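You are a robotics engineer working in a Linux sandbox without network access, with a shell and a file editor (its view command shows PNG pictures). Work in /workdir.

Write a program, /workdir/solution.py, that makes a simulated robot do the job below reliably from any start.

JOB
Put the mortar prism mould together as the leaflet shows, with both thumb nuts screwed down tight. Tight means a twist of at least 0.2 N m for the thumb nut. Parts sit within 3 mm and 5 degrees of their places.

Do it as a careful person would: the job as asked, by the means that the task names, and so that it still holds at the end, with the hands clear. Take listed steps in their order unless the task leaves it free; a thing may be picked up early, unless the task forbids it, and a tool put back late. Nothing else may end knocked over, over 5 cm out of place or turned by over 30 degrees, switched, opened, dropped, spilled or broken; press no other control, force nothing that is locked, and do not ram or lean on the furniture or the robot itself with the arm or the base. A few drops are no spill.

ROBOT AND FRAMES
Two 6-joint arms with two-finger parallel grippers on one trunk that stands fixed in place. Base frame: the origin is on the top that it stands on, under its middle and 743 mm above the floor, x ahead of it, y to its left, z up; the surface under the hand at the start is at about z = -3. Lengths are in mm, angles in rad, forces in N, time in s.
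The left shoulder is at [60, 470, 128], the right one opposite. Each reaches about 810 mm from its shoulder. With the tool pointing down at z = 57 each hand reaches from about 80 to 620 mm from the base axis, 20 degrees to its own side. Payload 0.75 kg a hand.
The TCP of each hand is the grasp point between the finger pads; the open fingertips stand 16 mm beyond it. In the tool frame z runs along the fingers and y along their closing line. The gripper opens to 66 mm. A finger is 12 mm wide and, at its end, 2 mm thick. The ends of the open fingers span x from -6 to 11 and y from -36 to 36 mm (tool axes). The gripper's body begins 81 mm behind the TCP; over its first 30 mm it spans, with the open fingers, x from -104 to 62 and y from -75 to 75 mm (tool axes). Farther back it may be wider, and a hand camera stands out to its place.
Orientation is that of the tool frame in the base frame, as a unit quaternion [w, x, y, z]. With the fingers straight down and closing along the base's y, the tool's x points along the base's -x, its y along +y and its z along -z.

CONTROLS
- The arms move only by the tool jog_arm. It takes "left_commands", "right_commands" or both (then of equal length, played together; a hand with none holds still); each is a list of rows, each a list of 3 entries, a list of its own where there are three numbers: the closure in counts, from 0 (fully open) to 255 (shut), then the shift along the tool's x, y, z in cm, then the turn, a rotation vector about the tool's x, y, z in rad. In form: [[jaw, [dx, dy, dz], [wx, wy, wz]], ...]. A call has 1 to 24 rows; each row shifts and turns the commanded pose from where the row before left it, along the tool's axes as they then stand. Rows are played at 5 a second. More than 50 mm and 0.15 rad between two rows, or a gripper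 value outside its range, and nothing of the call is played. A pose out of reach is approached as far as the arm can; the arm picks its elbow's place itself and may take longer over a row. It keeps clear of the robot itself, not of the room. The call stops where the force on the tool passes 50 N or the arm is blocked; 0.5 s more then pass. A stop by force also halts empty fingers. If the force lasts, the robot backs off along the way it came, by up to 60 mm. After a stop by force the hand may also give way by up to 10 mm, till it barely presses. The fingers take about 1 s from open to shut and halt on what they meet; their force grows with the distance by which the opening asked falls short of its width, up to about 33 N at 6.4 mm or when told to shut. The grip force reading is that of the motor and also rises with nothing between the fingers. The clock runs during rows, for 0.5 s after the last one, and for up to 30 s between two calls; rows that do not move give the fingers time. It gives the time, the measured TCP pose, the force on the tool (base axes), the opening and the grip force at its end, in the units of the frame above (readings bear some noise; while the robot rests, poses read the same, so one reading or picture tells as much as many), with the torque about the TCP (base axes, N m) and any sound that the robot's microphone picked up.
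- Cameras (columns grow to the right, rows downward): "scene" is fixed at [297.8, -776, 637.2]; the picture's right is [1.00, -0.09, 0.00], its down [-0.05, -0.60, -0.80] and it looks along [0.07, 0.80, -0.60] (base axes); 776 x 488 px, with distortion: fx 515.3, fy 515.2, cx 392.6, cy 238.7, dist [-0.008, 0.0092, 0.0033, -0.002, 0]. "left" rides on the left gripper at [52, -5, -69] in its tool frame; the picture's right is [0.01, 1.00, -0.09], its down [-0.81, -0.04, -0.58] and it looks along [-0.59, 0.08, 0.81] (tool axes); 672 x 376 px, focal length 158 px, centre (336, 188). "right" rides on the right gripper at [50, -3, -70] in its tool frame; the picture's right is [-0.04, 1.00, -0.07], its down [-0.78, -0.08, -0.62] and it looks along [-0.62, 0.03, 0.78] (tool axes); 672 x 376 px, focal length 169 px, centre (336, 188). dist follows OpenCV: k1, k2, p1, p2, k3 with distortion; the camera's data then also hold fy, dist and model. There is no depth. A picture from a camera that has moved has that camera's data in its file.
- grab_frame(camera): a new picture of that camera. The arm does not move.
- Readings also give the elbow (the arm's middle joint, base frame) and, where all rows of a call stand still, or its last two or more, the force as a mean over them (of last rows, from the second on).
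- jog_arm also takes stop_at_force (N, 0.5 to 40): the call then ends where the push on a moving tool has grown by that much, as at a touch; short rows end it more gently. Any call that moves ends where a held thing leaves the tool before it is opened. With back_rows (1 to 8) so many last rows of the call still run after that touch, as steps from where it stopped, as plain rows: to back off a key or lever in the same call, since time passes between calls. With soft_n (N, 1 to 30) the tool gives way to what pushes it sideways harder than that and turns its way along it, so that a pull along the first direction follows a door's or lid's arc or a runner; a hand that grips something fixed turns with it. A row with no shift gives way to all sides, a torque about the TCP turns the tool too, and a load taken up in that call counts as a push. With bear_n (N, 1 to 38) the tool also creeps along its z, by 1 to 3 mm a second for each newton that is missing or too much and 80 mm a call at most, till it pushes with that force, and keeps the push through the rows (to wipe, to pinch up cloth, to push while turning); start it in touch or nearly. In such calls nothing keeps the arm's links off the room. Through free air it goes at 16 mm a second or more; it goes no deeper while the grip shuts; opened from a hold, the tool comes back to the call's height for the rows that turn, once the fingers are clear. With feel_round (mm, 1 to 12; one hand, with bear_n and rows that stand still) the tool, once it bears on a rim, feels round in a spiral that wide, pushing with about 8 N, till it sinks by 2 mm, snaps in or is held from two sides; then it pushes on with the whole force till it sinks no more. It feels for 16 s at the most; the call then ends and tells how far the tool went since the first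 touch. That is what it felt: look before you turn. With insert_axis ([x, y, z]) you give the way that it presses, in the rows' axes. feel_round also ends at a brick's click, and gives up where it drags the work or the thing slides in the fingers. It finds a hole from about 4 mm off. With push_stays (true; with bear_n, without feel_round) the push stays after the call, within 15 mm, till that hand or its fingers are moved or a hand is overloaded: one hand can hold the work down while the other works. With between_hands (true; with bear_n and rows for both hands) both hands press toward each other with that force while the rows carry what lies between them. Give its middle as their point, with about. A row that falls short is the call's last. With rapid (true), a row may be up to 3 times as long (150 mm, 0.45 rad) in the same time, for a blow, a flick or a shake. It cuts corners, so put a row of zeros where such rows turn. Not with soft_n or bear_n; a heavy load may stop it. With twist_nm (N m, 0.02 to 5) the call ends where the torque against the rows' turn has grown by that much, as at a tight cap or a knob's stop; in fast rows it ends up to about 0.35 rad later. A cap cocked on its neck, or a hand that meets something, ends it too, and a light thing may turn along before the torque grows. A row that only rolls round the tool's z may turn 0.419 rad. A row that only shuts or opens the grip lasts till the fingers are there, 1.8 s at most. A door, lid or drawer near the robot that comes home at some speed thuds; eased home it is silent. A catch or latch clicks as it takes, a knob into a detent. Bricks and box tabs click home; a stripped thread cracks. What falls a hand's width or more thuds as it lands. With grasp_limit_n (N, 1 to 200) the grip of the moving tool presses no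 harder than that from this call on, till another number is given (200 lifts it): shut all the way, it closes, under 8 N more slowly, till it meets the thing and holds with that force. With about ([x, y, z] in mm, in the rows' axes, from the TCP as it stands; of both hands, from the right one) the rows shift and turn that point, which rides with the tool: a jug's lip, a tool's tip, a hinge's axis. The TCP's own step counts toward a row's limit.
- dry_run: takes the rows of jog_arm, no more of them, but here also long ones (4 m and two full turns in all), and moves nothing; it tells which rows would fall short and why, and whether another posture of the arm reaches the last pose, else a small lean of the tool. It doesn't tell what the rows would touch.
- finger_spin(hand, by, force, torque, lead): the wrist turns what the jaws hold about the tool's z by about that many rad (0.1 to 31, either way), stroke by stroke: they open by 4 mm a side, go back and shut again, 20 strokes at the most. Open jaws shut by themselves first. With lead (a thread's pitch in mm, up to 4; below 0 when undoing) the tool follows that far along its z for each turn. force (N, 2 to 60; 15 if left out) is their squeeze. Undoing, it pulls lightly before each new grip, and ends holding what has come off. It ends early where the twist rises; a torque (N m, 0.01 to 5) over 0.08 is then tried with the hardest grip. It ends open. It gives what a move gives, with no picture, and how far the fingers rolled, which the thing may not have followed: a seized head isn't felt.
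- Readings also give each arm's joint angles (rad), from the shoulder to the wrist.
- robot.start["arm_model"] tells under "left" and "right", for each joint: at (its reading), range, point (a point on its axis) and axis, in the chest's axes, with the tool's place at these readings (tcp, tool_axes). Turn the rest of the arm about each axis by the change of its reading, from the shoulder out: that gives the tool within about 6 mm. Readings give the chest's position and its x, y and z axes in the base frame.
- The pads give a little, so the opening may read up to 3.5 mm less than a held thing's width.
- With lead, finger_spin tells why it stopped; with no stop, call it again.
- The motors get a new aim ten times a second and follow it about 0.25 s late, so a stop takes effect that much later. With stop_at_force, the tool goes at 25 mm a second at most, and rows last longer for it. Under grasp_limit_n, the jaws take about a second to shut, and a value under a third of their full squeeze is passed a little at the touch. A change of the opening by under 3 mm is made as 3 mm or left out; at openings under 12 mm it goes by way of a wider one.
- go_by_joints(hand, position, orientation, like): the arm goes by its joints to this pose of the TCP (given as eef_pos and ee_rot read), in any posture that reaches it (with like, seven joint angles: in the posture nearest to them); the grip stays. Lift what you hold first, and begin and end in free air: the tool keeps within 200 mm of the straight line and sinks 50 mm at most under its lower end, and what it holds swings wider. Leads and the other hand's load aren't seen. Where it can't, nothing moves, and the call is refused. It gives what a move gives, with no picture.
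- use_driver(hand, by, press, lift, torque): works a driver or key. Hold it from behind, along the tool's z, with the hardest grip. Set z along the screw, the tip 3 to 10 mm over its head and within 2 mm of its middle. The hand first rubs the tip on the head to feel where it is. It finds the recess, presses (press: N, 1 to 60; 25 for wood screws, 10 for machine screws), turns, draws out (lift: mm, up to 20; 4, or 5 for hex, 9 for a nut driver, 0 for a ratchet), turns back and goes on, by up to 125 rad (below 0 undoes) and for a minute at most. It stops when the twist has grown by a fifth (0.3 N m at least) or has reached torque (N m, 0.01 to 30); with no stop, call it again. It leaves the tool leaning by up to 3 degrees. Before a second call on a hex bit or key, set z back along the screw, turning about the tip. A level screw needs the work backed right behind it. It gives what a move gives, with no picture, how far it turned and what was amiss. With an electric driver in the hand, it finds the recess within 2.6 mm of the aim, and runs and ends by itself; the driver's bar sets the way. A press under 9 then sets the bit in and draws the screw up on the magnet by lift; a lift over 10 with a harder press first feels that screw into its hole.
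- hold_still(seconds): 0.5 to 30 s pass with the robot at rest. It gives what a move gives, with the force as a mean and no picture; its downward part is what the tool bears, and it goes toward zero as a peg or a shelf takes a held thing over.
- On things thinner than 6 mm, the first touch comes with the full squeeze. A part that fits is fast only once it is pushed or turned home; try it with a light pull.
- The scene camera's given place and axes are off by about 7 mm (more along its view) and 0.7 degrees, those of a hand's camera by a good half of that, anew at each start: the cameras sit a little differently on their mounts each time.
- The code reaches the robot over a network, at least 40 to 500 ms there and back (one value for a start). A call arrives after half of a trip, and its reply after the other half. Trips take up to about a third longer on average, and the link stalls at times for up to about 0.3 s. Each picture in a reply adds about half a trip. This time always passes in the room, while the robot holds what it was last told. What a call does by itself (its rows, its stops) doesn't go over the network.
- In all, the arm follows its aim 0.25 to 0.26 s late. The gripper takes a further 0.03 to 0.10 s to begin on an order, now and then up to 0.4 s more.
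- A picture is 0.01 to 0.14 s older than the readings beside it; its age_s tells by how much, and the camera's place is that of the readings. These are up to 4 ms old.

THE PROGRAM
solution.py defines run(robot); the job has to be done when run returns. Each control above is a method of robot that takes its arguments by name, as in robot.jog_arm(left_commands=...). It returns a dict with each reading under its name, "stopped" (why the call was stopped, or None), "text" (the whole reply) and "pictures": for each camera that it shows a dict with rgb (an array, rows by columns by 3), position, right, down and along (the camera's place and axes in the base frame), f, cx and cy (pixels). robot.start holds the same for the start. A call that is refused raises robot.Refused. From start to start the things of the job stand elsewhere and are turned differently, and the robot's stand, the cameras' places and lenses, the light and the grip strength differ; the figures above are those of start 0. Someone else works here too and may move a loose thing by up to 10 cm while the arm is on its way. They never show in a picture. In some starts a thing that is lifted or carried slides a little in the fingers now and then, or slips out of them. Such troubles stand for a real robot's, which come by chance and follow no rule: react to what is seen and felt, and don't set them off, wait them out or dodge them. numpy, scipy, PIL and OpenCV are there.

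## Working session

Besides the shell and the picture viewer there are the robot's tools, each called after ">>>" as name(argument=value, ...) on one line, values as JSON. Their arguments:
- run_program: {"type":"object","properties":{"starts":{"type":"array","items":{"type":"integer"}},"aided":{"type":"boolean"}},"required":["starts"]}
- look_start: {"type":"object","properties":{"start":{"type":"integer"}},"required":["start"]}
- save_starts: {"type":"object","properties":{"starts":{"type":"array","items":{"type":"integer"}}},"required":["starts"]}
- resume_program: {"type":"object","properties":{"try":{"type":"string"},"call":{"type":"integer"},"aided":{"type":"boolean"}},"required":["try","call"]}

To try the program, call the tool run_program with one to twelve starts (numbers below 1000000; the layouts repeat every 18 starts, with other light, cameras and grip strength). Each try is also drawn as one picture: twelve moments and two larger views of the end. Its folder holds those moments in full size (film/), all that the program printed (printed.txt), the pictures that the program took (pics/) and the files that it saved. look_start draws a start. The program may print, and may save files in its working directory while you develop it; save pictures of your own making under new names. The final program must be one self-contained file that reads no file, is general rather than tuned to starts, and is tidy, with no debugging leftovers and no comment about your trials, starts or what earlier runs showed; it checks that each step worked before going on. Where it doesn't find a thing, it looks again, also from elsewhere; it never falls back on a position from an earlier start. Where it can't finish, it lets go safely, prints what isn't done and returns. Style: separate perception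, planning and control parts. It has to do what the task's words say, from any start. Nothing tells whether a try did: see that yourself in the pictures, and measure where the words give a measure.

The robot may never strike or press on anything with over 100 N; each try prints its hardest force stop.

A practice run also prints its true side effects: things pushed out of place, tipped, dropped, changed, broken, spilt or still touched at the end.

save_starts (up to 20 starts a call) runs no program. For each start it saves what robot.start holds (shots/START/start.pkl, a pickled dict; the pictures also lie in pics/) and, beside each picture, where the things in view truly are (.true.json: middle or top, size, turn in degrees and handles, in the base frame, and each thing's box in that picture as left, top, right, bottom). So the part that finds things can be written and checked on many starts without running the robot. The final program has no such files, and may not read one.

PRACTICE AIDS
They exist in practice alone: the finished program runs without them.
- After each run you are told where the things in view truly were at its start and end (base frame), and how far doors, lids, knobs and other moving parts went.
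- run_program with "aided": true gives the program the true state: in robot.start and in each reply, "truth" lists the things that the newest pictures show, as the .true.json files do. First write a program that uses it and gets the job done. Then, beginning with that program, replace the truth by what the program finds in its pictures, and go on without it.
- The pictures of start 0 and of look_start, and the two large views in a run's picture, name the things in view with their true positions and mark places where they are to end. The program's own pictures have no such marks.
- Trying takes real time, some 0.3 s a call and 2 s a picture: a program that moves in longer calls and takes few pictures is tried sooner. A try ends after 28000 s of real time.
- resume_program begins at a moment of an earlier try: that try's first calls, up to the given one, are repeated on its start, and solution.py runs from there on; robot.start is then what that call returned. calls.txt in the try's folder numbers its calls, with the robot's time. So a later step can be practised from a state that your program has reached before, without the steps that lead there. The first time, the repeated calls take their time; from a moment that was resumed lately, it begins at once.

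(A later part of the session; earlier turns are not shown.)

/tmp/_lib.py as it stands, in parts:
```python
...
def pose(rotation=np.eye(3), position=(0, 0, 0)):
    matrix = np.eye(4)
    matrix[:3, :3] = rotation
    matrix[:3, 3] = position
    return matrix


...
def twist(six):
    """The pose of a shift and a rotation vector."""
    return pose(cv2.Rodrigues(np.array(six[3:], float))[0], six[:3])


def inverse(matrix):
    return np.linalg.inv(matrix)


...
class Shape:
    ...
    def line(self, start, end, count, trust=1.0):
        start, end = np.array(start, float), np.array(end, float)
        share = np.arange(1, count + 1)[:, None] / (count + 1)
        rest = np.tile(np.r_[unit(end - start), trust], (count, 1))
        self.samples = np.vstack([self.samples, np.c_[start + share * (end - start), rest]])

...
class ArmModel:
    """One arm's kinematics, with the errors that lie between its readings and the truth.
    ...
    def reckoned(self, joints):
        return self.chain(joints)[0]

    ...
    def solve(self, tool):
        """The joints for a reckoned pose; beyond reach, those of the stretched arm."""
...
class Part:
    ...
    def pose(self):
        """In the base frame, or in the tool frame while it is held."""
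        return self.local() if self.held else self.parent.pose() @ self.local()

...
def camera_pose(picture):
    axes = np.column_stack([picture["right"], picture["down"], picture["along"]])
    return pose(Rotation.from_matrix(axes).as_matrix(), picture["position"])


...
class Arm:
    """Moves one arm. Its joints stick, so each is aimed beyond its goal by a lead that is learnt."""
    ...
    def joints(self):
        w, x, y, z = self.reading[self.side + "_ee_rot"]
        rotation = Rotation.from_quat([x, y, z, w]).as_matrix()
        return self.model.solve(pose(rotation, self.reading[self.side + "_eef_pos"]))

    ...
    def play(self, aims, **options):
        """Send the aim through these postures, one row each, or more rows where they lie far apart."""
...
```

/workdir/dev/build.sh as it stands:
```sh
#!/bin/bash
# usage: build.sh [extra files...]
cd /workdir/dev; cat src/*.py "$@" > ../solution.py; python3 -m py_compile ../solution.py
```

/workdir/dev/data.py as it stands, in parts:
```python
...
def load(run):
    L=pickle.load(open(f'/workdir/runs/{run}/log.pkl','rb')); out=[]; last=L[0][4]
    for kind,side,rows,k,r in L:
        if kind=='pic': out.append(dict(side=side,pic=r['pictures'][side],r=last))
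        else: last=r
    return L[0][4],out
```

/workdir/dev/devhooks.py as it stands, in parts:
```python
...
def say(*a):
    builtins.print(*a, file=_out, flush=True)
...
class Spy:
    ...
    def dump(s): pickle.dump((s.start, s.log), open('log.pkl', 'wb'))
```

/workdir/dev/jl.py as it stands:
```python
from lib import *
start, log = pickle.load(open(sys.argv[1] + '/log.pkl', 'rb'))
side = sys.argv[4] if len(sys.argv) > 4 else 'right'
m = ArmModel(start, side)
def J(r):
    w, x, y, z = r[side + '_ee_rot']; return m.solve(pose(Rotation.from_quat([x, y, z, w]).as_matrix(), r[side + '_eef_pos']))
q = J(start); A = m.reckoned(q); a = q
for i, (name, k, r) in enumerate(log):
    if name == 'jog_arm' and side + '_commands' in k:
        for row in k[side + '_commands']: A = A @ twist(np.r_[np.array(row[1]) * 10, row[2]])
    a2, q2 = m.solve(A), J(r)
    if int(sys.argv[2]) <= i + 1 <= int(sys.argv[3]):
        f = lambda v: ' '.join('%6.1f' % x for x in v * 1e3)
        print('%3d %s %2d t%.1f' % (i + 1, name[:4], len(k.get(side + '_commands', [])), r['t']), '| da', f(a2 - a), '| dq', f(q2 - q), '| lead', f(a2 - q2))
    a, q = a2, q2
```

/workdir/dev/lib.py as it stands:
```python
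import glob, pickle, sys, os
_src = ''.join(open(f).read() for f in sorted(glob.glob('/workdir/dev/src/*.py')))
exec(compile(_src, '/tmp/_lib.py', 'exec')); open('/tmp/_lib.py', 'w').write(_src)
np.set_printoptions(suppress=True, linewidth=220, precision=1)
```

```bash
cd /workdir/dev && sed -i 's/^    a2, q2 = m.solve(A), J(r)/    if side + "_ee_rot" not in r: continue\n    a2, q2 = m.solve(A), J(r)/' jl.py && python3 jl.py ../runs/008_start9 20 140
```

```text
 21 jog_  9 t58.8 | da -122.4 -206.2 -250.1   25.6  447.7  390.0 | dq -118.5 -184.9 -257.9   21.5  448.1  384.6 | lead   13.2  -14.7   -7.3  -15.7    6.8   23.1
 22 jog_  1 t60.1 | da    0.0   -0.0    0.0   -0.0    0.0    0.0 | dq   -8.2   -2.1    1.1    3.6   -1.5   -4.2 | lead   21.4  -12.7   -8.4  -19.3    8.2   27.4
 23 jog_ 11 t63.1 | da  452.9  229.1  228.5   -3.8 -299.7  230.4 | dq  461.8  207.1  214.8  -13.9 -293.4  242.7 | lead   12.5    9.3    5.3   -9.3    1.9   15.1
 24 jog_  4 t64.8 | da   -4.2   72.2   83.7    8.3 -151.5  -18.0 | dq    6.4   69.4   85.5    2.4 -153.2    4.3 | lead    1.9   12.1    3.5   -3.5    3.6   -7.2
 26 jog_  4 t67.1 | da  -13.3   91.9   59.9   24.3 -150.9  -41.9 | dq   -1.7   99.1   52.8   28.1 -151.3  -52.5 | lead   -9.7    4.9   10.6   -7.3    4.0    3.4
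 27 jog_  2 t68.3 | da  -13.8  -26.7    7.5   -0.0    0.0   17.5 | dq  -19.9  -18.3   16.5    3.5   -8.8    8.2 | lead   -3.5   -3.5    1.6  -10.7   12.8   12.7
 28 jog_  2 t69.6 | da   23.6   19.1  -17.8   -4.4    2.4    0.0 | dq   13.7    2.0   -1.2   -4.3    3.5    2.2 | lead    6.4   13.6  -15.0  -10.8   11.7   10.4
 29 jog_  2 t70.9 | da  -17.0    8.8   -7.7    0.0    5.0  -10.8 | dq   -1.1   14.3  -11.9   -2.5    7.5   -3.5 | lead   -9.6    8.2  -10.9   -8.3    9.2    3.1
 30 jog_  2 t72.2 | da   -4.6   -0.0    0.0    0.0    2.5   12.5 | dq  -10.4   -0.4    0.8    0.7    1.6    5.1 | lead   -3.7    8.6  -11.7   -9.0   10.2   10.6
 31 jog_  2 t73.4 | da   15.4    0.0    0.0    0.0    0.0  -10.3 | dq    2.3    3.3   -3.1    0.6    1.5   -8.1 | lead    9.5    5.3   -8.6   -9.6    8.7    8.4
 32 jog_  2 t74.7 | da    2.7  -16.4   15.8   -0.0   -8.8    6.6 | dq    0.7   -4.9    2.9   -0.1   -6.9   -1.3 | lead   11.4   -6.2    4.3   -9.5    6.8   16.2
 33 jog_  2 t76.0 | da    2.2   -0.0    0.0    0.0    9.7    6.6 | dq    1.2   -1.0    2.9    1.5    4.3    2.3 | lead   12.4   -5.2    1.4  -11.0   12.2   20.5
 36 jog_  1 t78.7 | da    0.0    0.0    0.0    0.0    0.0    0.0 | dq    1.1   -3.0    1.7    1.7   -1.5    6.0 | lead   11.3   -2.2   -0.3  -12.7   13.7   14.5
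 37 jog_  7 t81.0 | da    0.7 -164.1 -148.9  -10.3  295.0   36.6 | dq    1.6 -152.1 -131.4  -15.7  298.5   39.1 | lead   10.3  -14.2  -17.8   -7.4   10.2   12.0
 39 jog_ 24 t87.2 | da  412.1  909.7 -1338.1   67.4  361.6  649.6 | dq  415.5  899.0 -1336.2   54.2  369.0  655.2 | lead    7.0   -3.5  -19.8    5.8    2.7    6.3
 40 jog_  3 t88.7 | da   13.8   29.8  -44.9    2.3   12.1   21.8 | dq   13.3   41.0  -63.9    2.2   24.4   19.2 | lead    7.5  -14.7   -0.8    5.9   -9.5    8.9
 41 jog_  2 t90.0 | da  -16.7  -16.3    9.3   19.7   10.5    4.6 | dq   -3.5   -1.1    1.9   13.1   13.1    9.9 | lead   -5.8  -29.9    6.6   12.5  -12.1    3.6
 43 jog_  3 t92.0 | da   -2.0  -14.4   80.7    5.8  -97.7  -13.4 | dq   -4.3   -0.4   81.5   10.6 -104.4   -3.1 | lead   -3.6  -43.9    5.7    7.7   -5.4   -6.7
 45 jog_  2 t94.0 | da   13.3   -5.3   47.9  -19.7  -48.6  -22.9 | dq    3.1  -10.0   56.1  -18.9  -53.4  -22.7 | lead    6.7  -39.2   -2.4    6.8   -0.5   -6.9
 46 jog_  2 t95.3 | da   -0.0    0.0   -0.0   13.2   -2.9    0.0 | dq   -0.0   -2.5    5.0   10.1   -7.8   -7.3 | lead    6.7  -36.6   -7.4   10.0    4.3    0.4
 48 jog_  2 t97.2 | da    0.0   27.6    0.0    2.6   -1.4    9.0 | dq    0.6    0.9   -2.1    2.5    4.7    2.7 | lead    6.0  -10.0   -5.4   10.1   -1.8    6.6
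 49 jog_  2 t98.5 | da  -10.2    5.8    0.0    0.0   -5.2    3.5 | dq   -0.9    3.7    0.8    1.8   -3.5    2.5 | lead   -3.3   -7.9   -6.1    8.2   -3.4    7.6
 52 jog_  4 t101.5 | da   -0.2    9.1   -0.8   -1.1   -3.3   -1.3 | dq   -0.2    4.3    1.0    0.3   -9.7   -1.0 | lead   -3.2   -3.0   -8.0    6.9    2.9    7.3
 53 jog_  5 t103.4 | da    0.0    2.6   12.4   -1.3  -11.1  -16.3 | dq    0.3    2.7   -1.2   -1.0   -3.8   -9.9 | lead   -3.5   -3.2    5.6    6.5   -4.4    0.9
 54 jog_  6 t105.5 | da   -0.2    2.8    8.4   -0.3  -11.0   12.8 | dq   -2.6   -1.6    4.5    8.0  -12.3    3.8 | lead   -1.1    1.2    9.5   -1.7   -3.1    9.9
 55 jog_  8 t108.0 | da    2.4    2.9    8.0    0.4  -10.8    0.5 | dq   -1.3   -5.4   10.6    4.5  -16.7    3.0 | lead    2.7    9.5    6.9   -5.8    2.8    7.4
 56 jog_ 10 t110.8 | da    3.7    3.1    7.7    0.1  -10.7  -18.5 | dq   -0.3   -0.3    1.5    2.2   -8.5  -11.1 | lead    6.7   12.9   13.1   -8.0    0.6   -0.0
 57 jog_ 12 t114.1 | da    4.0    3.3    7.4    0.1  -10.5   12.9 | dq    0.3   -3.2    4.6    1.5   -7.9    5.6 | lead   10.4   19.4   15.8   -9.3   -2.0    7.2
 58 jog_ 14 t117.8 | da    3.7    2.6    5.3    0.1   -7.8   -1.6 | dq    1.5   -3.0    5.3   -2.3   -6.3    3.3 | lead   12.7   25.0   15.9   -6.9   -3.5    2.3
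 59 jog_  1 t119.1 | da    0.0   -0.0    0.0    0.0   -0.0    0.0 | dq    0.4   16.0   16.0  -14.7    1.0    0.8 | lead   12.2    9.0   -0.1    7.8   -4.5    1.5
 60 jog_  5 t121.0 | da    0.2  -72.0 -124.4   -0.4  140.6   29.3 | dq    5.6  -47.3 -106.5    1.7  132.9   21.5 | lead    6.8  -15.7  -18.0    5.6    3.2    9.3
 61 jog_  1 t122.6 | da    0.0    0.0   -0.0    0.0    0.0    0.0 | dq    0.5   -3.5   -3.6    1.3    0.8    2.9 | lead    6.3  -12.1  -14.3    4.4    2.4    6.5
 64 jog_  4 t125.5 | da    0.2   20.4 -166.7    8.4  145.8   26.8 | dq   -0.9    7.6 -187.0    9.9  159.7   23.7 | lead    7.4    0.6    5.9    2.9  -11.5    9.6
 65 jog_  1 t126.8 | da   -0.0    0.0   -0.0    0.0    0.0   -0.0 | dq    0.4    0.0   -1.0    1.0   -0.9    2.6 | lead    7.0    0.6    6.9    1.9  -10.5    6.9
 66 jog_ 24 t132.4 | da -357.7 -837.6 1175.3 -163.5 -480.8 -2552.1 | dq -357.7 -830.8 1177.3 -150.1 -496.9 -2550.5 | lead    7.0   -6.2    4.9  -11.5    5.6    5.4
 67 jog_ 15 t136.3 | da -177.2 -418.7  603.9  -85.9 -248.7 -1293.9 | dq -181.2 -429.4  606.7  -77.7 -246.5 -1308.6 | lead   11.1    4.5    2.1  -19.7    3.4   20.0
 68 jog_  5 t138.2 | da    9.4   94.8   99.1  -37.4 -165.2   34.8 | dq    1.6   85.0  102.7  -30.9 -172.1   26.1 | lead   18.9   14.3   -1.4  -26.2   10.3   28.8
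 70 jog_  4 t140.5 | da   20.7  136.1   66.7  -36.3 -175.3   63.8 | dq   31.6  138.2   56.6  -46.4 -165.6   75.6 | lead    8.0   12.2    8.7  -16.1    0.6   16.9
 71 jog_  2 t141.7 | da   -2.3   -0.0    9.4    0.0   -8.6    0.0 | dq    1.3    1.8   15.5   -3.7  -19.9    4.3 | lead    4.5   10.4    2.5  -12.4   11.9   12.6
 72 jog_  2 t143.0 | da  -10.6    0.0   -3.5   26.3  -12.7   -4.4 | dq   -0.2    3.6    1.1   24.3  -14.2    1.0 | lead   -5.9    6.8   -2.1  -10.4   13.5    7.2
 73 jog_  2 t144.3 | da  -17.0  -10.3   -7.1   -0.0   24.0  -30.5 | dq  -24.9    0.5   -1.1   10.0   22.4  -37.7 | lead    2.0   -4.0   -8.0  -20.4   15.1   14.4
 74 jog_  2 t145.6 | da   16.0   -9.5   -4.1  -12.2   -0.0   17.2 | dq    8.3   -8.9   -0.2  -15.0   -1.0   18.9 | lead    9.7   -4.6  -11.9  -17.6   16.0   12.6
 75 jog_  2 t146.8 | da    1.2   -0.0   -4.8    0.0    0.0   -3.9 | dq   -1.1   -2.9   -4.8    1.8    7.5   -1.4 | lead   12.1   -1.7  -11.9  -19.4    8.5   10.1
 76 jog_  2 t148.1 | da    2.6    0.0    0.0   -0.0   -0.5   -6.5 | dq    1.6   -0.0   -0.6    2.5   -2.6  -12.1 | lead   13.1   -1.7  -11.3  -21.9   10.6   15.7
 79 jog_  1 t150.9 | da   -0.0    0.0    0.0    0.0    0.0   -0.0 | dq    3.4   -1.2    0.1   -6.2   -1.3    1.8 | lead    9.6   -0.5  -11.4  -15.7   11.9   13.9
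 80 jog_  7 t153.2 | da    1.0 -195.0 -172.6   37.8  363.5  -46.5 | dq    5.2 -189.6 -154.2   34.8  365.6  -39.4 | lead    5.4   -5.9  -29.7  -12.6    9.9    6.8
 82 jog_ 18 t158.2 | da  465.9  559.2 -548.3  -92.1   56.9  666.9 | dq  459.1  548.5 -546.5  -96.9   57.9  662.1 | lead   12.2    4.8  -31.5   -7.8    8.9   11.6
 83 jog_  2 t159.5 | da  -12.3  -33.9   47.0    5.0  -20.2   -8.0 | dq    3.3   -7.2   20.4   -0.9   -9.9    2.2 | lead   -3.4  -22.0   -5.0   -2.0   -1.4    1.4
 85 jog_  3 t161.5 | da   -7.5   49.9   35.2    7.0  -89.7   17.0 | dq   -8.6   24.5   33.0   11.4  -83.9   11.0 | lead   -2.4    3.4   -2.7   -6.4   -7.2    7.4
 87 jog_  3 t163.6 | da    0.5   25.6   37.4  -11.6  -71.5    6.1 | dq    0.1   26.5   37.1  -10.9  -74.5    7.9 | lead   -2.0    2.6   -2.4   -7.0   -4.2    5.6
 88 jog_  2 t164.9 | da   15.1   -0.0    0.0   -0.0   16.4    0.0 | dq    3.4    1.4    3.2   -3.3    8.5    2.8 | lead    9.7    1.1   -5.5   -3.7    3.7    2.8
 89 jog_  2 t166.2 | da  -12.8    0.0  -32.2   -0.0   -0.0    0.0 | dq   -4.0   -1.6   -9.5    2.5    1.0   -6.6 | lead    0.9    2.7  -28.3   -6.2    2.7    9.4
 90 jog_  2 t167.4 | da   10.6   -0.0   31.8   -0.0  -12.1    0.0 | dq    1.0    1.9    9.0   -1.0   -7.7    3.5 | lead   10.5    0.8   -5.5   -5.2   -1.6    5.9
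 91 jog_  2 t168.7 | da    1.6   -0.0  -27.4    0.0    9.8    0.0 | dq   -0.2   -0.2   -4.4   -1.4    3.5   -0.2 | lead   12.3    1.0  -28.5   -3.8    4.7    6.1
 92 jog_  2 t170.0 | da   -0.0    0.0   -0.0    1.7    0.0   -0.0 | dq    0.0    0.0    0.0    0.0    0.0    0.0 | lead   12.3    1.0  -28.5   -2.1    4.7    6.1
 93 jog_  2 t171.2 | da    0.0    0.0    0.0    5.2    0.0    0.0 | dq    2.8   -1.2   -6.8    8.7    5.0   -1.4 | lead    9.5    2.2  -21.7   -5.6   -0.3    7.5
 94 jog_  2 t172.5 | da  -13.3    0.0   22.9   -0.0   -6.2  -11.7 | dq   -1.4    0.3   10.8    1.0  -11.0   -7.8 | lead   -2.5    1.9   -9.7   -6.6    4.4    3.6
 95 jog_  2 t173.8 | da   -3.8   -0.0  -23.3    0.0    6.6    0.0 | dq   -7.2    0.2   -2.6    0.2    2.9   -5.8 | lead    0.9    1.7  -30.3   -6.8    8.2    9.4
 96 jog_  2 t175.0 | da   18.4    0.0   -0.0   -6.5    1.7   10.3 | dq   12.0    2.0   -8.5   -9.2    9.5   13.5 | lead    7.2   -0.3  -21.8   -4.0    0.4    6.1
 97 jog_  2 t176.3 | da  -10.5    0.0   17.6   -0.0    0.4    3.8 | dq   -0.5    0.7    0.3   -1.3    5.4    1.7 | lead   -2.7   -0.9   -4.5   -2.7   -4.6    8.2
 98 jog_  2 t177.6 | da   -3.1    0.0    5.6   -0.0   -9.1    3.5 | dq    1.2   -0.5    4.5   -2.3  -10.3    8.0 | lead   -7.0   -0.4   -3.4   -0.4   -3.4    3.7
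 99 jog_  2 t178.9 | da   -6.9    0.0    0.0    1.1    5.4   -8.8 | dq   -7.8   -0.9    5.4   -0.4   -5.2    1.5 | lead   -6.1    0.5   -8.8    1.0    7.2   -6.6
100 jog_  2 t180.1 | da    0.0  -27.3    0.0   10.5    0.0  -14.1 | dq   -4.2   -9.9    2.8   12.6    2.2  -22.3 | lead   -1.9  -16.9  -11.7   -1.1    4.9    1.6
101 jog_  2 t181.4 | da   11.6   26.4  -23.5    0.0    0.0    7.4 | dq    0.2    2.2   -5.6   -1.1    1.5    8.4 | lead    9.5    7.3  -29.5   -0.0    3.4    0.7
103 jog_  2 t183.3 | da    3.9   13.5    0.0   -0.0  -10.2    0.0 | dq    5.3   17.3   -7.0    1.1   -1.6   -0.2 | lead    8.1    3.5  -22.5   -1.2   -5.3    0.9
104 jog_  2 t184.6 | da    0.0  -26.5   30.8   -9.8   -7.4    6.7 | dq   -0.8   -4.7   14.6   -1.5   -9.9   -0.0 | lead    8.9  -18.3   -6.2   -9.5   -2.8    7.6
105 jog_  2 t185.8 | da    0.0   -0.0  -27.5   -3.5   14.7    5.6 | dq    0.7   -0.3   -5.0   -2.6    6.4    3.0 | lead    8.2  -18.0  -28.7  -10.4    5.5   10.2
106 jog_  2 t187.1 | da  -15.3    0.0    0.0   -0.0   -9.7    0.0 | dq   -5.4   -0.3   -5.9   -0.8    0.2    0.5 | lead   -1.7  -17.7  -22.8   -9.6   -4.4    9.7
107 jog_  2 t188.3 | da   14.6   -0.0   23.4    0.0   -3.9   -0.0 | dq    2.2    0.3    4.2   -5.5   -5.9    4.4 | lead   10.6  -18.0   -3.6   -4.1   -2.4    5.3
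108 jog_  2 t189.6 | da    5.0    0.0    4.8   -0.0   -0.0    7.6 | dq    6.6   -0.5    6.6   -2.1   -4.4    8.8 | lead    9.1  -17.5   -5.4   -2.0    2.0    4.0
109 jog_  2 t190.9 | da  -11.3    0.0    0.0    0.0    5.6   -6.3 | dq   -0.9    0.2   -1.1    1.5    7.7   -2.7 | lead   -1.3  -17.7   -4.3   -3.5   -0.1    0.4
110 jog_  2 t192.2 | da   -0.0   -0.0  -26.9    0.0    0.0   -3.3 | dq    0.5    0.5  -13.5   -2.3    6.8    1.8 | lead   -1.9  -18.2  -17.7   -1.2   -6.9   -4.7
111 jog_  2 t193.4 | da    0.0   -0.0   24.4    0.0   -4.2    0.0 | dq    0.5   -0.8   14.3   -0.1   -8.1   -1.3 | lead   -2.3  -17.4   -7.5   -1.2   -3.0   -3.4
112 jog_  2 t194.7 | da   -0.0    0.0  -12.3    0.0   -0.0    0.0 | dq   -0.9    0.1   -0.5    0.2    0.2   -1.1 | lead   -1.5  -17.5  -19.4   -1.4   -3.3   -2.4
113 jog_  2 t196.0 | da    0.0    0.0    0.0   -0.0   -3.1    0.0 | dq    0.4    0.3   -0.0    2.0   -8.2    0.1 | lead   -1.9  -17.8  -19.4   -3.4    1.9   -2.5
114 jog_  2 t197.3 | da   -0.2    0.0    0.0    0.0    2.6   -5.6 | dq    0.6    1.0   -1.3   -0.8    1.8   -3.1 | lead   -2.7  -18.7  -18.1   -2.6    2.7   -5.0
115 jog_  2 t198.5 | da   -1.8    0.0    0.0    0.0    4.8    0.0 | dq   -1.4   -1.2    1.6    2.4    4.6   -3.2 | lead   -3.1  -17.6  -19.7   -5.0    2.9   -1.8
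116 jog_  2 t199.8 | da   -1.1   -0.0    0.0    0.0   -3.3    8.1 | dq    0.7    0.2    0.1   -3.6    1.0    4.7 | lead   -4.8  -17.8  -19.7   -1.3   -1.4    1.6
118 jog_  2 t201.7 | da   -5.4    0.0   -0.0    6.5   -6.0  -14.8 | dq   -4.1    0.3   -1.9    6.6    0.4  -10.1 | lead   -6.1  -18.1  -17.9   -1.5   -7.8   -3.1
120 jog_  3 t203.8 | da   -6.6   25.0   20.2    7.7  -21.3   -9.6 | dq   -7.1    2.8    1.4    7.2  -25.0   -8.3 | lead   -5.6    4.2    0.9   -0.9   -4.1   -4.5
121 jog_  5 t205.7 | da    0.5    7.2    6.0   -1.3  -12.9    1.5 | dq    0.6    0.2    2.5   -5.1  -13.8    1.2 | lead   -5.7   11.1    4.4    2.9   -3.2   -4.2
122 jog_  7 t208.0 | da   -0.1    7.3    5.8    1.9  -12.9    9.0 | dq   -2.1    0.1    2.9    1.8  -15.4    2.8 | lead   -3.8   18.3    7.3    3.0   -0.7    2.1
123 jog_  9 t210.6 | da    1.9    7.5    5.6   -1.8  -12.9    3.5 | dq   -0.3   -0.7    2.3   -0.9   -9.9    7.5 | lead   -1.6   26.5   10.6    2.1   -3.7   -1.9
124 jog_ 11 t213.7 | da    2.1    7.6    5.5   -2.9  -12.9   -0.9 | dq   -1.3    2.7    6.4    0.6  -25.6  -10.3 | lead    1.8   31.4    9.7   -1.4    9.0    7.5
125 jog_ 13 t217.2 | da    3.4    7.8    5.3  -14.6    5.0    6.6 | dq   10.8    8.9   -3.6  -22.4    3.1    6.7 | lead   -5.7   30.2   18.6    6.4   10.9    7.4
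126 jog_ 13 t220.9 | da   -7.9    6.0    3.9    7.3  -27.4    2.4 | dq   -4.2   -0.2    5.1    7.8  -23.1    6.1 | lead   -9.5   36.4   17.3    6.0    6.5    3.8
127 jog_  1 t222.2 | da    0.0   -0.0    0.0   -0.0   -0.0    0.0 | dq    1.7   23.5   12.1    4.1   -2.5    6.6 | lead  -11.1   12.9    5.2    1.9    9.0   -2.9
128 jog_  5 t224.0 | da    0.3 -115.2 -105.8   19.8  155.2  -37.1 | dq   -5.4  -96.4  -85.8   19.4  162.1  -36.5 | lead   -5.4   -5.9  -14.8    2.2    2.1   -3.4
129 jog_  1 t225.7 | da    0.0   -0.0    0.0   -0.0    0.0    0.0 | dq    0.4   -4.9    1.7   -1.8   -2.3    1.2 | lead   -5.8   -1.0  -16.4    4.0    4.5   -4.7
132 jog_  4 t228.5 | da    0.2  -50.8  -84.3   10.8  127.6  -23.7 | dq   -1.2  -50.4  -78.3   11.2  123.1  -24.0 | lead   -4.3   -1.4  -22.4    3.7    8.9   -4.4
```

```bash
cd /workdir && ls runs/007_start3; tail -40 runs/007_start3/solution.py; head -c 6000 runs/007_start3/printed.txt
```

```text
calls.txt
film
film.png
out.txt
pics
printed.txt
solution.py
    best=None
    for w in (-2,0,2):
        s=q0.copy(); s[5]=w; s[3]=0
        try: q=K.ik(np.array(p,float),R,s)
        except Exception: continue
        q[5]=(q[5]+np.pi)%(2*np.pi)-np.pi
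        if np.linalg.norm(K.fk(q)[0]-p)<.1 and (q>K.range[:,0]+.05).all() and (q<K.range[:,1]-.05).all(): best=q;break
    if best is None: print('unreachable',p); return False
    n=1
    while True:
        P=[(A.cp,A.cR)]+[K.fk(q0+(best-q0)*i/n) for i in range(1,n+1)]
        rows=[[A.jaw,list(a[1].T@(b[0]-a[0])/10),list(Rot.from_matrix(a[1].T@b[1]).as_rotvec())] for a,b in zip(P,P[1:])]
        if max(np.linalg.norm(r[1]) for r in rows)<4 and max(np.linalg.norm(r[2]) for r in rows)<.145: break
        n+=1
    rows+=[[A.jaw,[0,0,0],[0,0,0]]]*hold
    for i in range(0,len(rows),24): A.jog(rows[i:i+24])
    return True
def run(robot):
    np.set_printoptions(suppress=True,linewidth=200)
    Arm.show=lambda s:None
    R=Arm(robot,'right'); K=Kin(robot.start,'right')
    out=open('out.txt','w')
    def rep(tag):
        qm=joints(R.r,'right'); qc=K.ik(R.cp,R.cR,qm)
        print(tag,*((qc-q0)*1000).round().astype(int),'|',*((qm-qc)*1000).round().astype(int),'|',*(R.p-p0).round(1),'|',*R.r['right_ft_force'],*R.r['right_moment'],file=out,flush=True)
    R.go([450,-470,150],down(0))
    q0=K.ik(R.cp,R.cR,joints(R.r,'right')); p0=R.cp.copy()
    rep('init')
    for i in range(8):
        R.jog([[0,[0,0,1e-3],[0,0,0]]]); rep('tiny')
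    for i in range(3):
        R.jog([[0,[0,0,1e-3],[0,0,0]]]*10); rep('tiny10')
    for i in range(16):
        R.jog([[0,[0,0,.1],[0,0,0]]]); rep('down1')
    for i in range(8):
        R.jog([[0,[0,0,.04],[0,0,0]]]*5); rep('down2')
    for i in range(10):
        R.jog([[0,[0,0,-.2],[0,0,0]]]); rep('up2')
    for i in range(2):
        R.r=robot.go_by_joints(hand='right',position=list(p0),orientation=[0,0,1,0]); R.cp=p0.copy(); rep('gbj')
```

```bash
cd /workdir/dev && cat > jl2.py <<'EOF'
from lib import *
start, log = pickle.load(open(sys.argv[1] + '/log.pkl', 'rb'))
side='right'
m = ArmModel(start, side)
def J(r):
    w, x, y, z = r[side + '_ee_rot']; return m.solve(pose(Rotation.from_quat([x, y, z, w]).as_matrix(), r[side + '_eef_pos']))
f = lambda v: ' '.join('%6.1f' % x for x in v * 1e3)
for i, (name, k, r) in enumerate(log):
    if name == 'grab_frame' and side in r['pictures']:
        q2 = m.solve(camera_pose(r['pictures'][side]) @ inverse(m.given_mount)); print(i+1, 'pic-jog', f(q2 - q))
    elif name == 'jog_arm':
        q = J(r)
        if 86<i<102: print(i+1, f(q), '|', f(np.array(r['right_joint angles'])[[0,1,3,4,5,6]]-q), r['right_eef_pos'], r['right_ft_force'])
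print(log[92][2]['text'])
EOF
python3 jl2.py ../runs/008_start9
```

```text
4 pic-jog    0.3   -1.4    1.4   -0.9   -1.2   -0.2
6 pic-jog    0.2   -0.6    0.7    1.3   -0.6   -0.3
8 pic-jog   -0.1    0.2    0.3    0.3   -1.5   -1.1
10 pic-jog    0.5   -0.5    1.1   -1.4   -0.7   -0.7
12 pic-jog    0.8    0.3   -1.3   -2.4    0.3    1.7
14 pic-jog    0.9   -1.3    0.8   -1.8    0.2    0.4
16 pic-jog   -0.7    0.1   -0.5   -0.6    0.2    0.4
18 pic-jog   -3.9   -3.9    1.3    0.9    0.3   -1.2
20 pic-jog   -1.5   -0.6    0.4    0.6   -1.2   -0.6
25 pic-jog   -2.5    1.3    0.5    1.5   -1.1   -2.3
34 pic-jog   -0.1    0.1    0.6   -0.1    0.1   -0.8
38 pic-jog   -1.2   -0.1   -0.1    0.3    2.0    0.2
42 pic-jog   -0.5   -0.0   -0.2    0.4   -2.0    0.6
44 pic-jog    0.1    0.4    0.4   -0.5   -0.3   -0.1
47 pic-jog   -0.3   -1.0    1.4   -0.5    0.2    1.4
50 pic-jog   -0.0   -1.5    2.9   -1.4   -1.8    0.4
51 pic-jog   -0.0   -1.5    2.9   -1.4   -1.8    0.4
62 pic-jog   -0.6   -1.0    2.2    0.2   -0.6    1.3
69 pic-jog    2.0   -0.3    0.5   -1.9   -2.5    2.9
77 pic-jog   -1.0   -0.6    0.8    0.6   -3.4   -0.4
81 pic-jog   -1.2   -0.1   -1.4    2.3    1.1   -1.8
84 pic-jog   -0.6   -3.4    3.7    1.1   -3.7   -0.6
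86 pic-jog    0.8   -0.4    3.8   -3.7   -7.0    5.4
88  972.2  293.1 1811.0 -246.6  922.2 -2027.3 |   -0.2 -197.1  196.0   -1.4   -0.2    1.3 [301.8, -184.4, 74.1] [-0.7, -1.3, -5.1]
89  968.2  291.5 1801.5 -244.0  923.3 -2033.9 |    0.8 -195.5  195.5   -4.0   -0.3    3.9 [304.4, -182.6, 77.3] [-4.3, -6.3, -8.8]
90  969.3  293.4 1810.5 -245.1  915.5 -2030.4 |    0.7 -197.4  196.5   -0.9   -0.5   -1.6 [303.1, -183.7, 74.2] [2.0, 0.9, -3.5]
91  969.1  293.2 1806.1 -246.4  919.1 -2030.6 |   -0.1 -197.2  197.9   -1.6   -1.1   -1.4 [303.9, -183.2, 75.5] [-4.7, -6.3, -8.2]
92  969.1  293.2 1806.1 -246.4  919.1 -2030.6 |   -0.1 -197.2  197.9   -1.6   -1.1   -1.4 [303.9, -183.2, 75.5] [-4.0, -6.8, -8.6]
93  971.9  292.0 1799.3 -237.7  924.1 -2032.0 |    0.1 -196.0  195.7   -1.3    0.9   -0.0 [302.8, -180.8, 77.5] [-5.7, -9.0, -8.9]
94  970.5  292.3 1810.2 -236.7  913.0 -2039.8 |   -0.5 -196.3  194.8   -0.3   -0.0   -0.2 [301.9, -182.2, 74.5] [0.6, 3.2, -4.3]
95  963.4  292.5 1807.5 -236.5  915.9 -2045.5 |   -0.4 -196.5  196.5   -0.5   -0.9    1.5 [304.2, -183.7, 75.1] [-5.0, -6.6, -8.6]
96  975.3  294.5 1799.0 -245.8  925.4 -2032.0 |    0.7 -196.5  198.0   -2.2   -2.4    0.0 [302.8, -180.8, 76.9] [-3.9, -9.0, -9.2]
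97  974.8  295.2 1799.3 -247.1  930.8 -2030.3 |    1.2 -197.2  197.7   -2.9   -1.8    0.3 [302.6, -182.1, 76.5] [-0.1, 0.8, -4.9]
98  976.0  294.6 1803.8 -249.4  920.5 -2022.2 |   -0.0 -196.6  196.2   -0.6   -0.5   -0.8 [302.6, -181.4, 75.7] [1.3, 2.4, -3.5]
99  968.2  293.7 1809.3 -249.8  915.3 -2020.8 |    0.8 -195.7  194.7   -0.2    0.7   -0.2 [304.3, -183.9, 74.6] [0.5, 2.9, -4.1]
100  964.0  283.9 1812.1 -237.1  917.5 -2043.1 |    1.0 -194.9  194.9   -1.9    0.5    1.1 [303.3, -184.8, 77.0] [4.8, 10.7, -9.0]
101  964.2  286.1 1806.5 -238.2  919.0 -2034.7 |   -1.2 -197.1  197.5    1.2   -1.0   -0.3 [304.3, -183.6, 77.8] [-4.7, -8.5, -8.0]
102 pic-jog    0.4    2.0   -1.7    0.0   -2.7    1.2
117 pic-jog    0.5    0.4   -0.9   -1.3   -0.2    0.6
119 pic-jog   -0.1   -0.4    0.7    0.2   -2.4    1.8
130 pic-jog   -1.0   -0.2   -1.0    0.1    0.0   -2.5
t: 171.2
left_eef_pos: [300.5, 429.0, 230.4]
left_ee_rot: [0.0, -0.002, 1.0, -0.005]
left_ft_force: [5.9, -3.6, 3.3]
left_moment: [0.06, -0.06, 0.07]
left_gripper_width: 66.1
left_finger_force: 0.1
left_joint angles: [0.161, -0.38, 0.0, 1.946, 0.01, 1.576, 0.164]
left_elbow: [4.9, 479.0, 428.9]
right_eef_pos: [302.8, -180.8, 77.5]
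right_ee_rot: [-0.004, 0.993, -0.003, 0.117]
right_ft_force: [-5.7, -9.0, -8.9]
right_moment: [0.08, -0.1, 0.11]
right_gripper_width: 11.8
right_finger_force: 33.6
right_joint angles: [0.972, 0.096, 0.0, 1.995, -0.239, 0.925, -2.032]
right_elbow: [110.0, -396.9, 421.2]
right joints allow a turn about the tool's z of: [5.061, -1.047]
chest position: [0.0, -0.0, 128.0]
chest axes: [[1.0, 0.0, -0.0001], [0.0, 1.0, 0.0001], [0.0001, -0.0001, 1.0]]
```

```bash
cd /workdir && cat runs/007_start3/out.txt
```

```text
init 0 0 0 0 0 0 | 2 -8 18 17 -1 -4 | -4.9 4.0 -2.2 | -9.4 0.8 -3.0 -0.1 0.05 -0.09
tiny 0 0 0 0 0 0 | 2 -6 16 19 -1 -4 | -4.3 4.0 -2.1 | -8.6 1.0 -2.4 -0.06 0.02 -0.1
tiny 0 0 0 0 0 0 | 2 -6 16 19 -1 -4 | -4.3 4.0 -2.1 | -8.9 0.9 -2.2 -0.05 -0.01 -0.1
tiny 0 0 0 0 0 0 | 2 -6 16 19 -1 -4 | -4.3 4.0 -2.1 | -9.3 1.2 -2.5 -0.07 0.0 -0.15
tiny 0 0 0 0 0 0 | 2 -6 16 19 -1 -4 | -4.3 4.0 -2.1 | -9.1 0.9 -3.2 -0.08 0.05 -0.19
tiny 0 0 0 0 0 0 | 2 -6 16 19 -1 -4 | -4.3 4.0 -2.1 | -9.5 0.8 -2.5 -0.09 0.03 -0.13
tiny 0 0 0 0 0 0 | 2 -6 16 19 -1 -4 | -4.3 4.0 -2.1 | -9.8 0.4 -2.4 -0.06 -0.01 -0.12
tiny 0 0 0 0 0 0 | 2 -6 16 19 -1 -4 | -4.3 4.0 -2.1 | -9.4 0.9 -2.2 -0.05 0.01 -0.13
tiny 0 0 0 0 0 0 | 2 -6 16 19 -1 -4 | -4.3 4.0 -2.1 | -10.2 1.3 -1.8 -0.08 -0.01 -0.06
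tiny10 0 0 0 0 -1 0 | 2 -6 16 19 0 -4 | -4.3 4.0 -2.0 | -9.1 0.5 -2.5 -0.06 0.03 -0.11
tiny10 0 0 1 0 -1 0 | 2 -6 16 19 0 -4 | -4.3 4.0 -2.0 | -8.2 -0.2 -2.4 -0.05 -0.01 -0.13
tiny10 0 0 1 0 -1 0 | 2 -6 15 19 0 -4 | -4.3 4.0 -2.0 | -9.6 0.4 -2.2 -0.06 0.01 -0.08
down1 0 1 3 0 -4 0 | 2 -7 13 19 2 -4 | -3.8 4.0 -2.3 | -7.3 -0.3 0.0 -0.06 0.15 -0.08
down1 0 2 6 0 -8 0 | 2 -5 11 19 0 -6 | -2.8 4.2 -3.3 | -6.1 0.9 0.5 -0.07 0.12 -0.11
down1 0 3 8 0 -11 0 | 2 -5 8 19 1 -6 | -2.4 4.2 -3.5 | -5.0 0.9 0.4 -0.07 0.18 -0.11
down1 0 3 11 0 -14 0 | 2 -4 6 19 3 -6 | -2.0 4.0 -4.5 | -4.7 1.5 0.8 -0.06 0.12 -0.07
down1 0 4 13 0 -17 0 | 2 -1 3 19 2 -6 | -1.2 4.1 -5.2 | -2.6 1.4 1.3 -0.11 0.12 -0.1
down1 0 5 15 0 -20 0 | 2 -2 1 19 2 -6 | -0.7 4.1 -5.3 | -2.0 1.2 2.3 -0.06 0.14 -0.09
down1 0 6 18 0 -23 0 | 0 -2 -1 19 4 -8 | -0.1 3.9 -6.0 | -1.5 1.8 2.4 -0.05 0.1 -0.1
down1 0 7 20 0 -27 0 | 0 -2 -4 19 3 -8 | 0.5 3.9 -6.1 | -0.1 0.8 3.2 -0.1 0.12 -0.04
down1 0 7 22 0 -30 0 | 0 1 -6 19 1 -8 | 1.7 3.9 -7.8 | 1.7 1.2 3.7 -0.05 0.15 -0.05
down1 0 8 25 0 -33 0 | 0 0 -8 19 1 -8 | 1.9 3.9 -8.3 | 1.4 -0.2 4.4 -0.08 0.14 -0.07
down1 0 9 27 0 -36 0 | 0 -1 -6 19 2 -8 | 1.1 3.6 -9.6 | 2.6 0.8 3.6 -0.05 0.1 -0.06
down1 0 10 29 0 -39 0 | 0 -2 -4 19 2 -8 | 1.1 4.0 -10.4 | 1.3 0.3 3.0 -0.08 0.13 -0.06
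down1 0 11 31 0 -42 0 | 0 -1 -5 19 1 -8 | 1.1 3.9 -11.3 | 1.5 1.0 4.2 -0.07 0.13 -0.07
down1 0 12 34 0 -45 0 | 0 -2 -5 19 3 -8 | 1.0 3.7 -12.1 | 1.3 0.8 4.1 -0.08 0.1 -0.06
down1 0 13 36 0 -49 0 | 0 -3 -6 19 3 -8 | 0.9 3.8 -12.7 | 0.5 1.2 3.8 -0.07 0.12 -0.07
down1 0 14 38 0 -52 0 | 0 2 -6 19 2 -8 | 1.4 4.0 -14.7 | 1.0 0.8 3.6 -0.08 0.12 -0.06
down2 0 15 43 0 -58 0 | 0 0 -3 19 1 -8 | 0.5 3.9 -17.2 | 2.2 0.3 3.5 -0.06 0.09 -0.09
down2 0 17 47 0 -64 0 | 0 -2 -5 19 0 -8 | 1.2 3.8 -18.5 | 2.4 0.3 4.5 -0.1 0.15 -0.01
down2 0 19 51 0 -71 0 | 0 -1 -9 19 4 -8 | 2.0 4.0 -19.6 | 0.9 0.4 3.9 -0.1 0.13 -0.03
down2 0 21 56 0 -77 0 | 0 -1 -7 19 3 -8 | 1.1 3.9 -22.5 | 3.1 -0.5 3.5 -0.05 0.12 -0.03
down2 0 23 60 0 -83 0 | 0 1 -7 19 2 -8 | 1.8 3.9 -24.7 | 1.3 1.1 3.1 -0.08 0.15 -0.08
down2 0 25 64 0 -89 0 | 0 0 -6 19 0 -8 | 1.6 3.8 -26.6 | 1.4 0.3 3.7 -0.03 0.14 -0.07
down2 0 27 69 0 -96 0 | 0 -2 -7 19 3 -8 | 1.5 3.8 -27.7 | 2.2 0.4 3.6 -0.06 0.14 -0.06
down2 0 29 73 0 -102 0 | 0 -2 -7 19 3 -8 | 1.6 3.7 -29.5 | 1.0 0.9 3.6 -0.06 0.16 -0.09
up2 0 27 69 0 -96 0 | 0 0 -3 19 -1 -9 | 1.4 3.7 -29.5 | 0.3 1.1 2.0 -0.05 -0.09 -0.12
up2 0 25 64 0 -89 0 | 0 2 1 19 -2 -9 | 0.3 4.1 -29.5 | -3.1 0.1 0.2 -0.08 -0.13 -0.06
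up2 0 23 60 0 -83 0 | 0 4 5 19 -2 -9 | -1.3 3.9 -29.5 | -4.5 0.4 -2.0 -0.04 -0.09 -0.07
up2 0 21 56 0 -77 0 | 0 6 9 19 -4 -9 | -2.0 3.9 -29.4 | -3.8 0.2 -1.8 -0.07 -0.08 -0.03
up2 0 19 51 0 -71 0 | 0 8 10 19 -1 -9 | -2.7 3.8 -28.3 | -4.8 0.1 -4.1 -0.04 -0.13 -0.04
up2 0 17 47 0 -64 0 | 0 10 11 19 -5 -9 | -2.4 4.0 -27.4 | -4.5 0.3 -3.2 -0.06 -0.11 -0.05
up2 0 15 43 0 -58 0 | 0 12 12 19 -2 -9 | -3.2 4.1 -26.5 | -2.7 1.0 -4.6 -0.08 -0.15 -0.06
up2 0 14 38 0 -52 0 | 0 14 11 19 -1 -9 | -2.7 3.9 -24.7 | -2.6 0.6 -3.9 -0.05 -0.12 -0.05
up2 0 12 34 0 -45 0 | 0 15 9 19 -2 -9 | -2.3 3.8 -22.9 | -2.5 0.3 -4.9 -0.08 -0.09 0.0
up2 0 10 29 0 -39 0 | 0 17 11 19 -4 -9 | -2.5 3.8 -22.4 | -1.4 -0.8 -5.0 -0.09 -0.09 -0.05
gbj 0 0 0 0 0 0 | 0 24 19 2 -4 -2 | -4.1 0.4 -15.0 | 0.1 -0.9 -4.2 0.06 -0.08 0.09
gbj 0 0 0 0 0 0 | 0 24 19 2 -4 -2 | -4.1 0.4 -14.7 | 1.0 -0.6 -4.7 0.1 -0.06 0.1
```

```bash
cd /workdir/dev && cat > exp2.py <<'EOF'
def run(robot):
    start, log = pickle.load(open('/workdir/runs/008_start9/log.pkl', 'rb'))
    robot = Spy(robot); now = robot.start; say(list(now.keys())); robot.start = start
    a = Arm(robot, 'right'); m = a.model; A = m.reckoned(a.aim)
    for name, k, r in log[:41]:
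        for row in k.get('right_commands', []): A = A @ twist(np.r_[np.array(row[1]) * 10, row[2]])
    a.aim = m.solve(A); a.reading = now; a.jaw = 255
    c = a.aim.copy(); rec = []
    def rep(tag):
        rec.append((tag, a.aim - c, a.joints() - c, np.array(a.reading['right_joint angles'])[[0,1,3,4,5,6]] - c, a.reading['right_eef_pos'], a.reading['right_ft_force'], a.reading['right_moment']))
    def centre():
        amp = np.array([14, 26, 22, 18, 8, 12]) * 1e-3
        a.play([c + amp * k * s for k in (1, .8, .6, .4, .2) for s in (1, 1, -.9, -.9)] + [c, c]); rep('centre')
    for j in range(6):
        centre()
        for x in list(range(1, 17)) + list(range(15, -17, -1)) + list(range(-15, 1)):
            a.play([c + np.eye(6)[j] * x * (2e-3 if j in (1, 2) else 1.5e-3)]); rep(j)
    centre()
    pickle.dump((c, rec), open('rec.pkl', 'wb'))
EOF
./build.sh devhooks.py exp2.py; sed -n 38,44p ../runs/008_start9/calls.txt | cut -c1-200
```

```text
38 81.4 s grab_frame
39 87.2 s jog_arm
40 88.7 s jog_arm
41 90.0 s jog_arm
42 90.3 s grab_frame
43 92.0 s jog_arm
44 92.4 s grab_frame
```

>>> resume_program(try="008_start9", call=41)

```text
start 9: the program ran to its end; ended at 543 s after 391 calls; force stops 0; side effects: prism end is still touched; picture: runs/009_start9/film.png
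truly, at the start (base frame, mm): mould base middle [314.0, -98.0, 11.0], turned 85.0 degrees; end plate middle [261.0, -304.0, 16.0], turned 97.0 degrees; end plate middle [268.0, -402.0, 16.0], turned -86.0 degrees; mould divider middle [224.0, 273.0, 25.0], turned 2.0 degrees; mould divider middle [232.0, 225.0, 25.0], turned 2.0 degrees; mould divider middle [228.0, 174.0, 25.0], turned 2.0 degrees; mould divider middle [230.0, 125.0, 25.0], turned 2.0 degrees; thumb nut middle [401.0, 84.0, 8.0], turned 8.0 degrees; thumb nut middle [180.0, 304.0, 12.0], turned 65.0 degrees; leaflet middle [630.0, 33.0, 124.0], turned -87.0 degrees
truly, at the end (base frame, mm): mould base middle [314.0, -98.0, 11.0], turned 85.0 degrees; end plate middle [326.0, 6.0, 89.0], turned 84.0 degrees; end plate middle [268.0, -402.0, 16.0], turned -86.0 degrees; mould divider middle [224.0, 273.0, 25.0], turned 2.0 degrees; mould divider middle [232.0, 225.0, 25.0], turned 2.0 degrees; mould divider middle [228.0, 174.0, 25.0], turned 2.0 degrees; mould divider middle [230.0, 125.0, 25.0], turned 2.0 degrees; thumb nut middle [401.0, 84.0, 8.0], turned 8.0 degrees; thumb nut middle [180.0, 304.0, 12.0], turned 65.0 degrees; leaflet middle [630.0, 33.0, 124.0], turned -87.0 degrees
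```

```bash
cd /workdir/dev && python3 -c "import matplotlib; print(matplotlib.__version__)"; cat ../runs/009_start9/out.txt; cat > plot.py <<'EOF'
import numpy as np, cv2
COL=[(0,0,255),(0,160,0),(255,0,0),(0,170,255),(200,0,200),(160,160,0),(0,0,0)]
def plot(series, w=500, h=300, title='', ylim=None, grid=None):
    im=np.full((h,w,3),255,np.uint8); xs=np.concatenate([s[0] for s in series]); ys=np.concatenate([s[1] for s in series])
    x0,x1=xs.min(),xs.max(); y0,y1=ylim or (ys.min(),ys.max())
    f=lambda x,y:np.c_[35+(np.array(x)-x0)/(x1-x0+1e-9)*(w-45),h-15-(np.array(y)-y0)/(y1-y0+1e-9)*(h-30)]
    if grid:
        for g in np.arange(np.ceil(y0/grid)*grid,y1,grid):
            p=f([x0,x1],[g,g]).astype(int); cv2.line(im,tuple(p[0]),tuple(p[1]),(220,220,220)); cv2.putText(im,'%g'%round(g,3),(0,p[0][1]+4),0,.35,(0,0,0))
    for k,s in enumerate(series):
        p=(f(s[0],s[1])*8).astype(np.int32); cv2.polylines(im,[p],False,COL[k%7],1,cv2.LINE_AA,3)
    cv2.putText(im,title,(40,12),0,.45,(0,0,0)); return im
EOF
python3 - <<'EOF'
import pickle, numpy as np, cv2
from plot import *
c,rec=pickle.load(open('../runs/009_start9/rec.pkl','rb'))
np.set_printoptions(suppress=True,precision=1,linewidth=200)
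for r in rec:
    if r[0]=='centre': print(r[2]*1e3, r[4], r[5], r[6])
ims=[]
for j in range(6):
    R=[r for r in rec if r[0]==j]; t=np.arange(len(R))
    ims.append(plot([(t,[r[2][k]*1e3 for r in R]) for k in range(6)]+[(t,[r[1][j]*1e3 for r in R])],title='joint %d'%j,grid=10,w=520,h=400))
cv2.imwrite('/tmp/a.png',np.vstack([np.hstack(ims[:3]),np.hstack(ims[3:])]))
d=np.array([r[2]-r[3] for r in rec]); print(d.std(0)*1e3)
EOF
```

```text
['stopped', 'text', 't', 'left_eef_pos', 'left_ee_rot', 'left_ft_force', 'left_moment', 'left_gripper_width', 'left_finger_force', 'left_joint angles', 'left_elbow', 'right_eef_pos', 'right_ee_rot', 'right_ft_force', 'right_moment', 'right_gripper_width', 'right_finger_force', 'right_joint angles', 'right_elbow', "right joints allow a turn about the tool's z of", 'chest position', 'chest axes', 'pictures', 'arm_model']
[-2.  30.9 -0.6 -7.3  3.7  0.2] [324.4, -5.4, 104.3] [-0.9, -2.7, -9.3] [-0.09, -0.12, 0.06]
[-2.1 28.8 -4.7 -7.5 -1.8  2.1] [325.5, -3.8, 106.5] [9.4, 12.7, -4.3] [-0.17, -0.08, 0.02]
[-3.3 32.5  0.9 -7.3 -3.5 -3.7] [325.6, -4.8, 102.9] [7.4, 12.5, -5.8] [0.03, -0.22, -0.09]
[-2.3 25.4 -4.7 -5.7 -1.8 -1.8] [325.3, -3.6, 108.3] [8.0, 13.5, -3.6] [-0.19, -0.08, -0.02]
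[-4.8 17.3 -5.3 -8.2  3.4 -1.8] [326.5, -5.2, 112.9] [3.4, 3.9, -4.8] [-0.04, -0.02, 0.09]
[-4.9 13.4  8.4 -5.   0.1 -2.3] [325.0, -6.5, 111.1] [-2.6, -3.1, -7.2] [0.04, -0.19, 0.01]
[-4.5 25.3 12.1 -4.1 -5.3 -8.9] [324.7, -6.2, 103.6] [1.7, 3.1, -8.3] [0.06, -0.23, 0.07]
[0.7 1.3 2.2 1.  1.7 1. ]Traceback (most recent call last):
  File "<string>", line 1, in <module>
    import matplotlib; print(matplotlib.__version__)
    ^^^^^^^^^^^^^^^^^
ModuleNotFoundError: No module named 'matplotlib'
```

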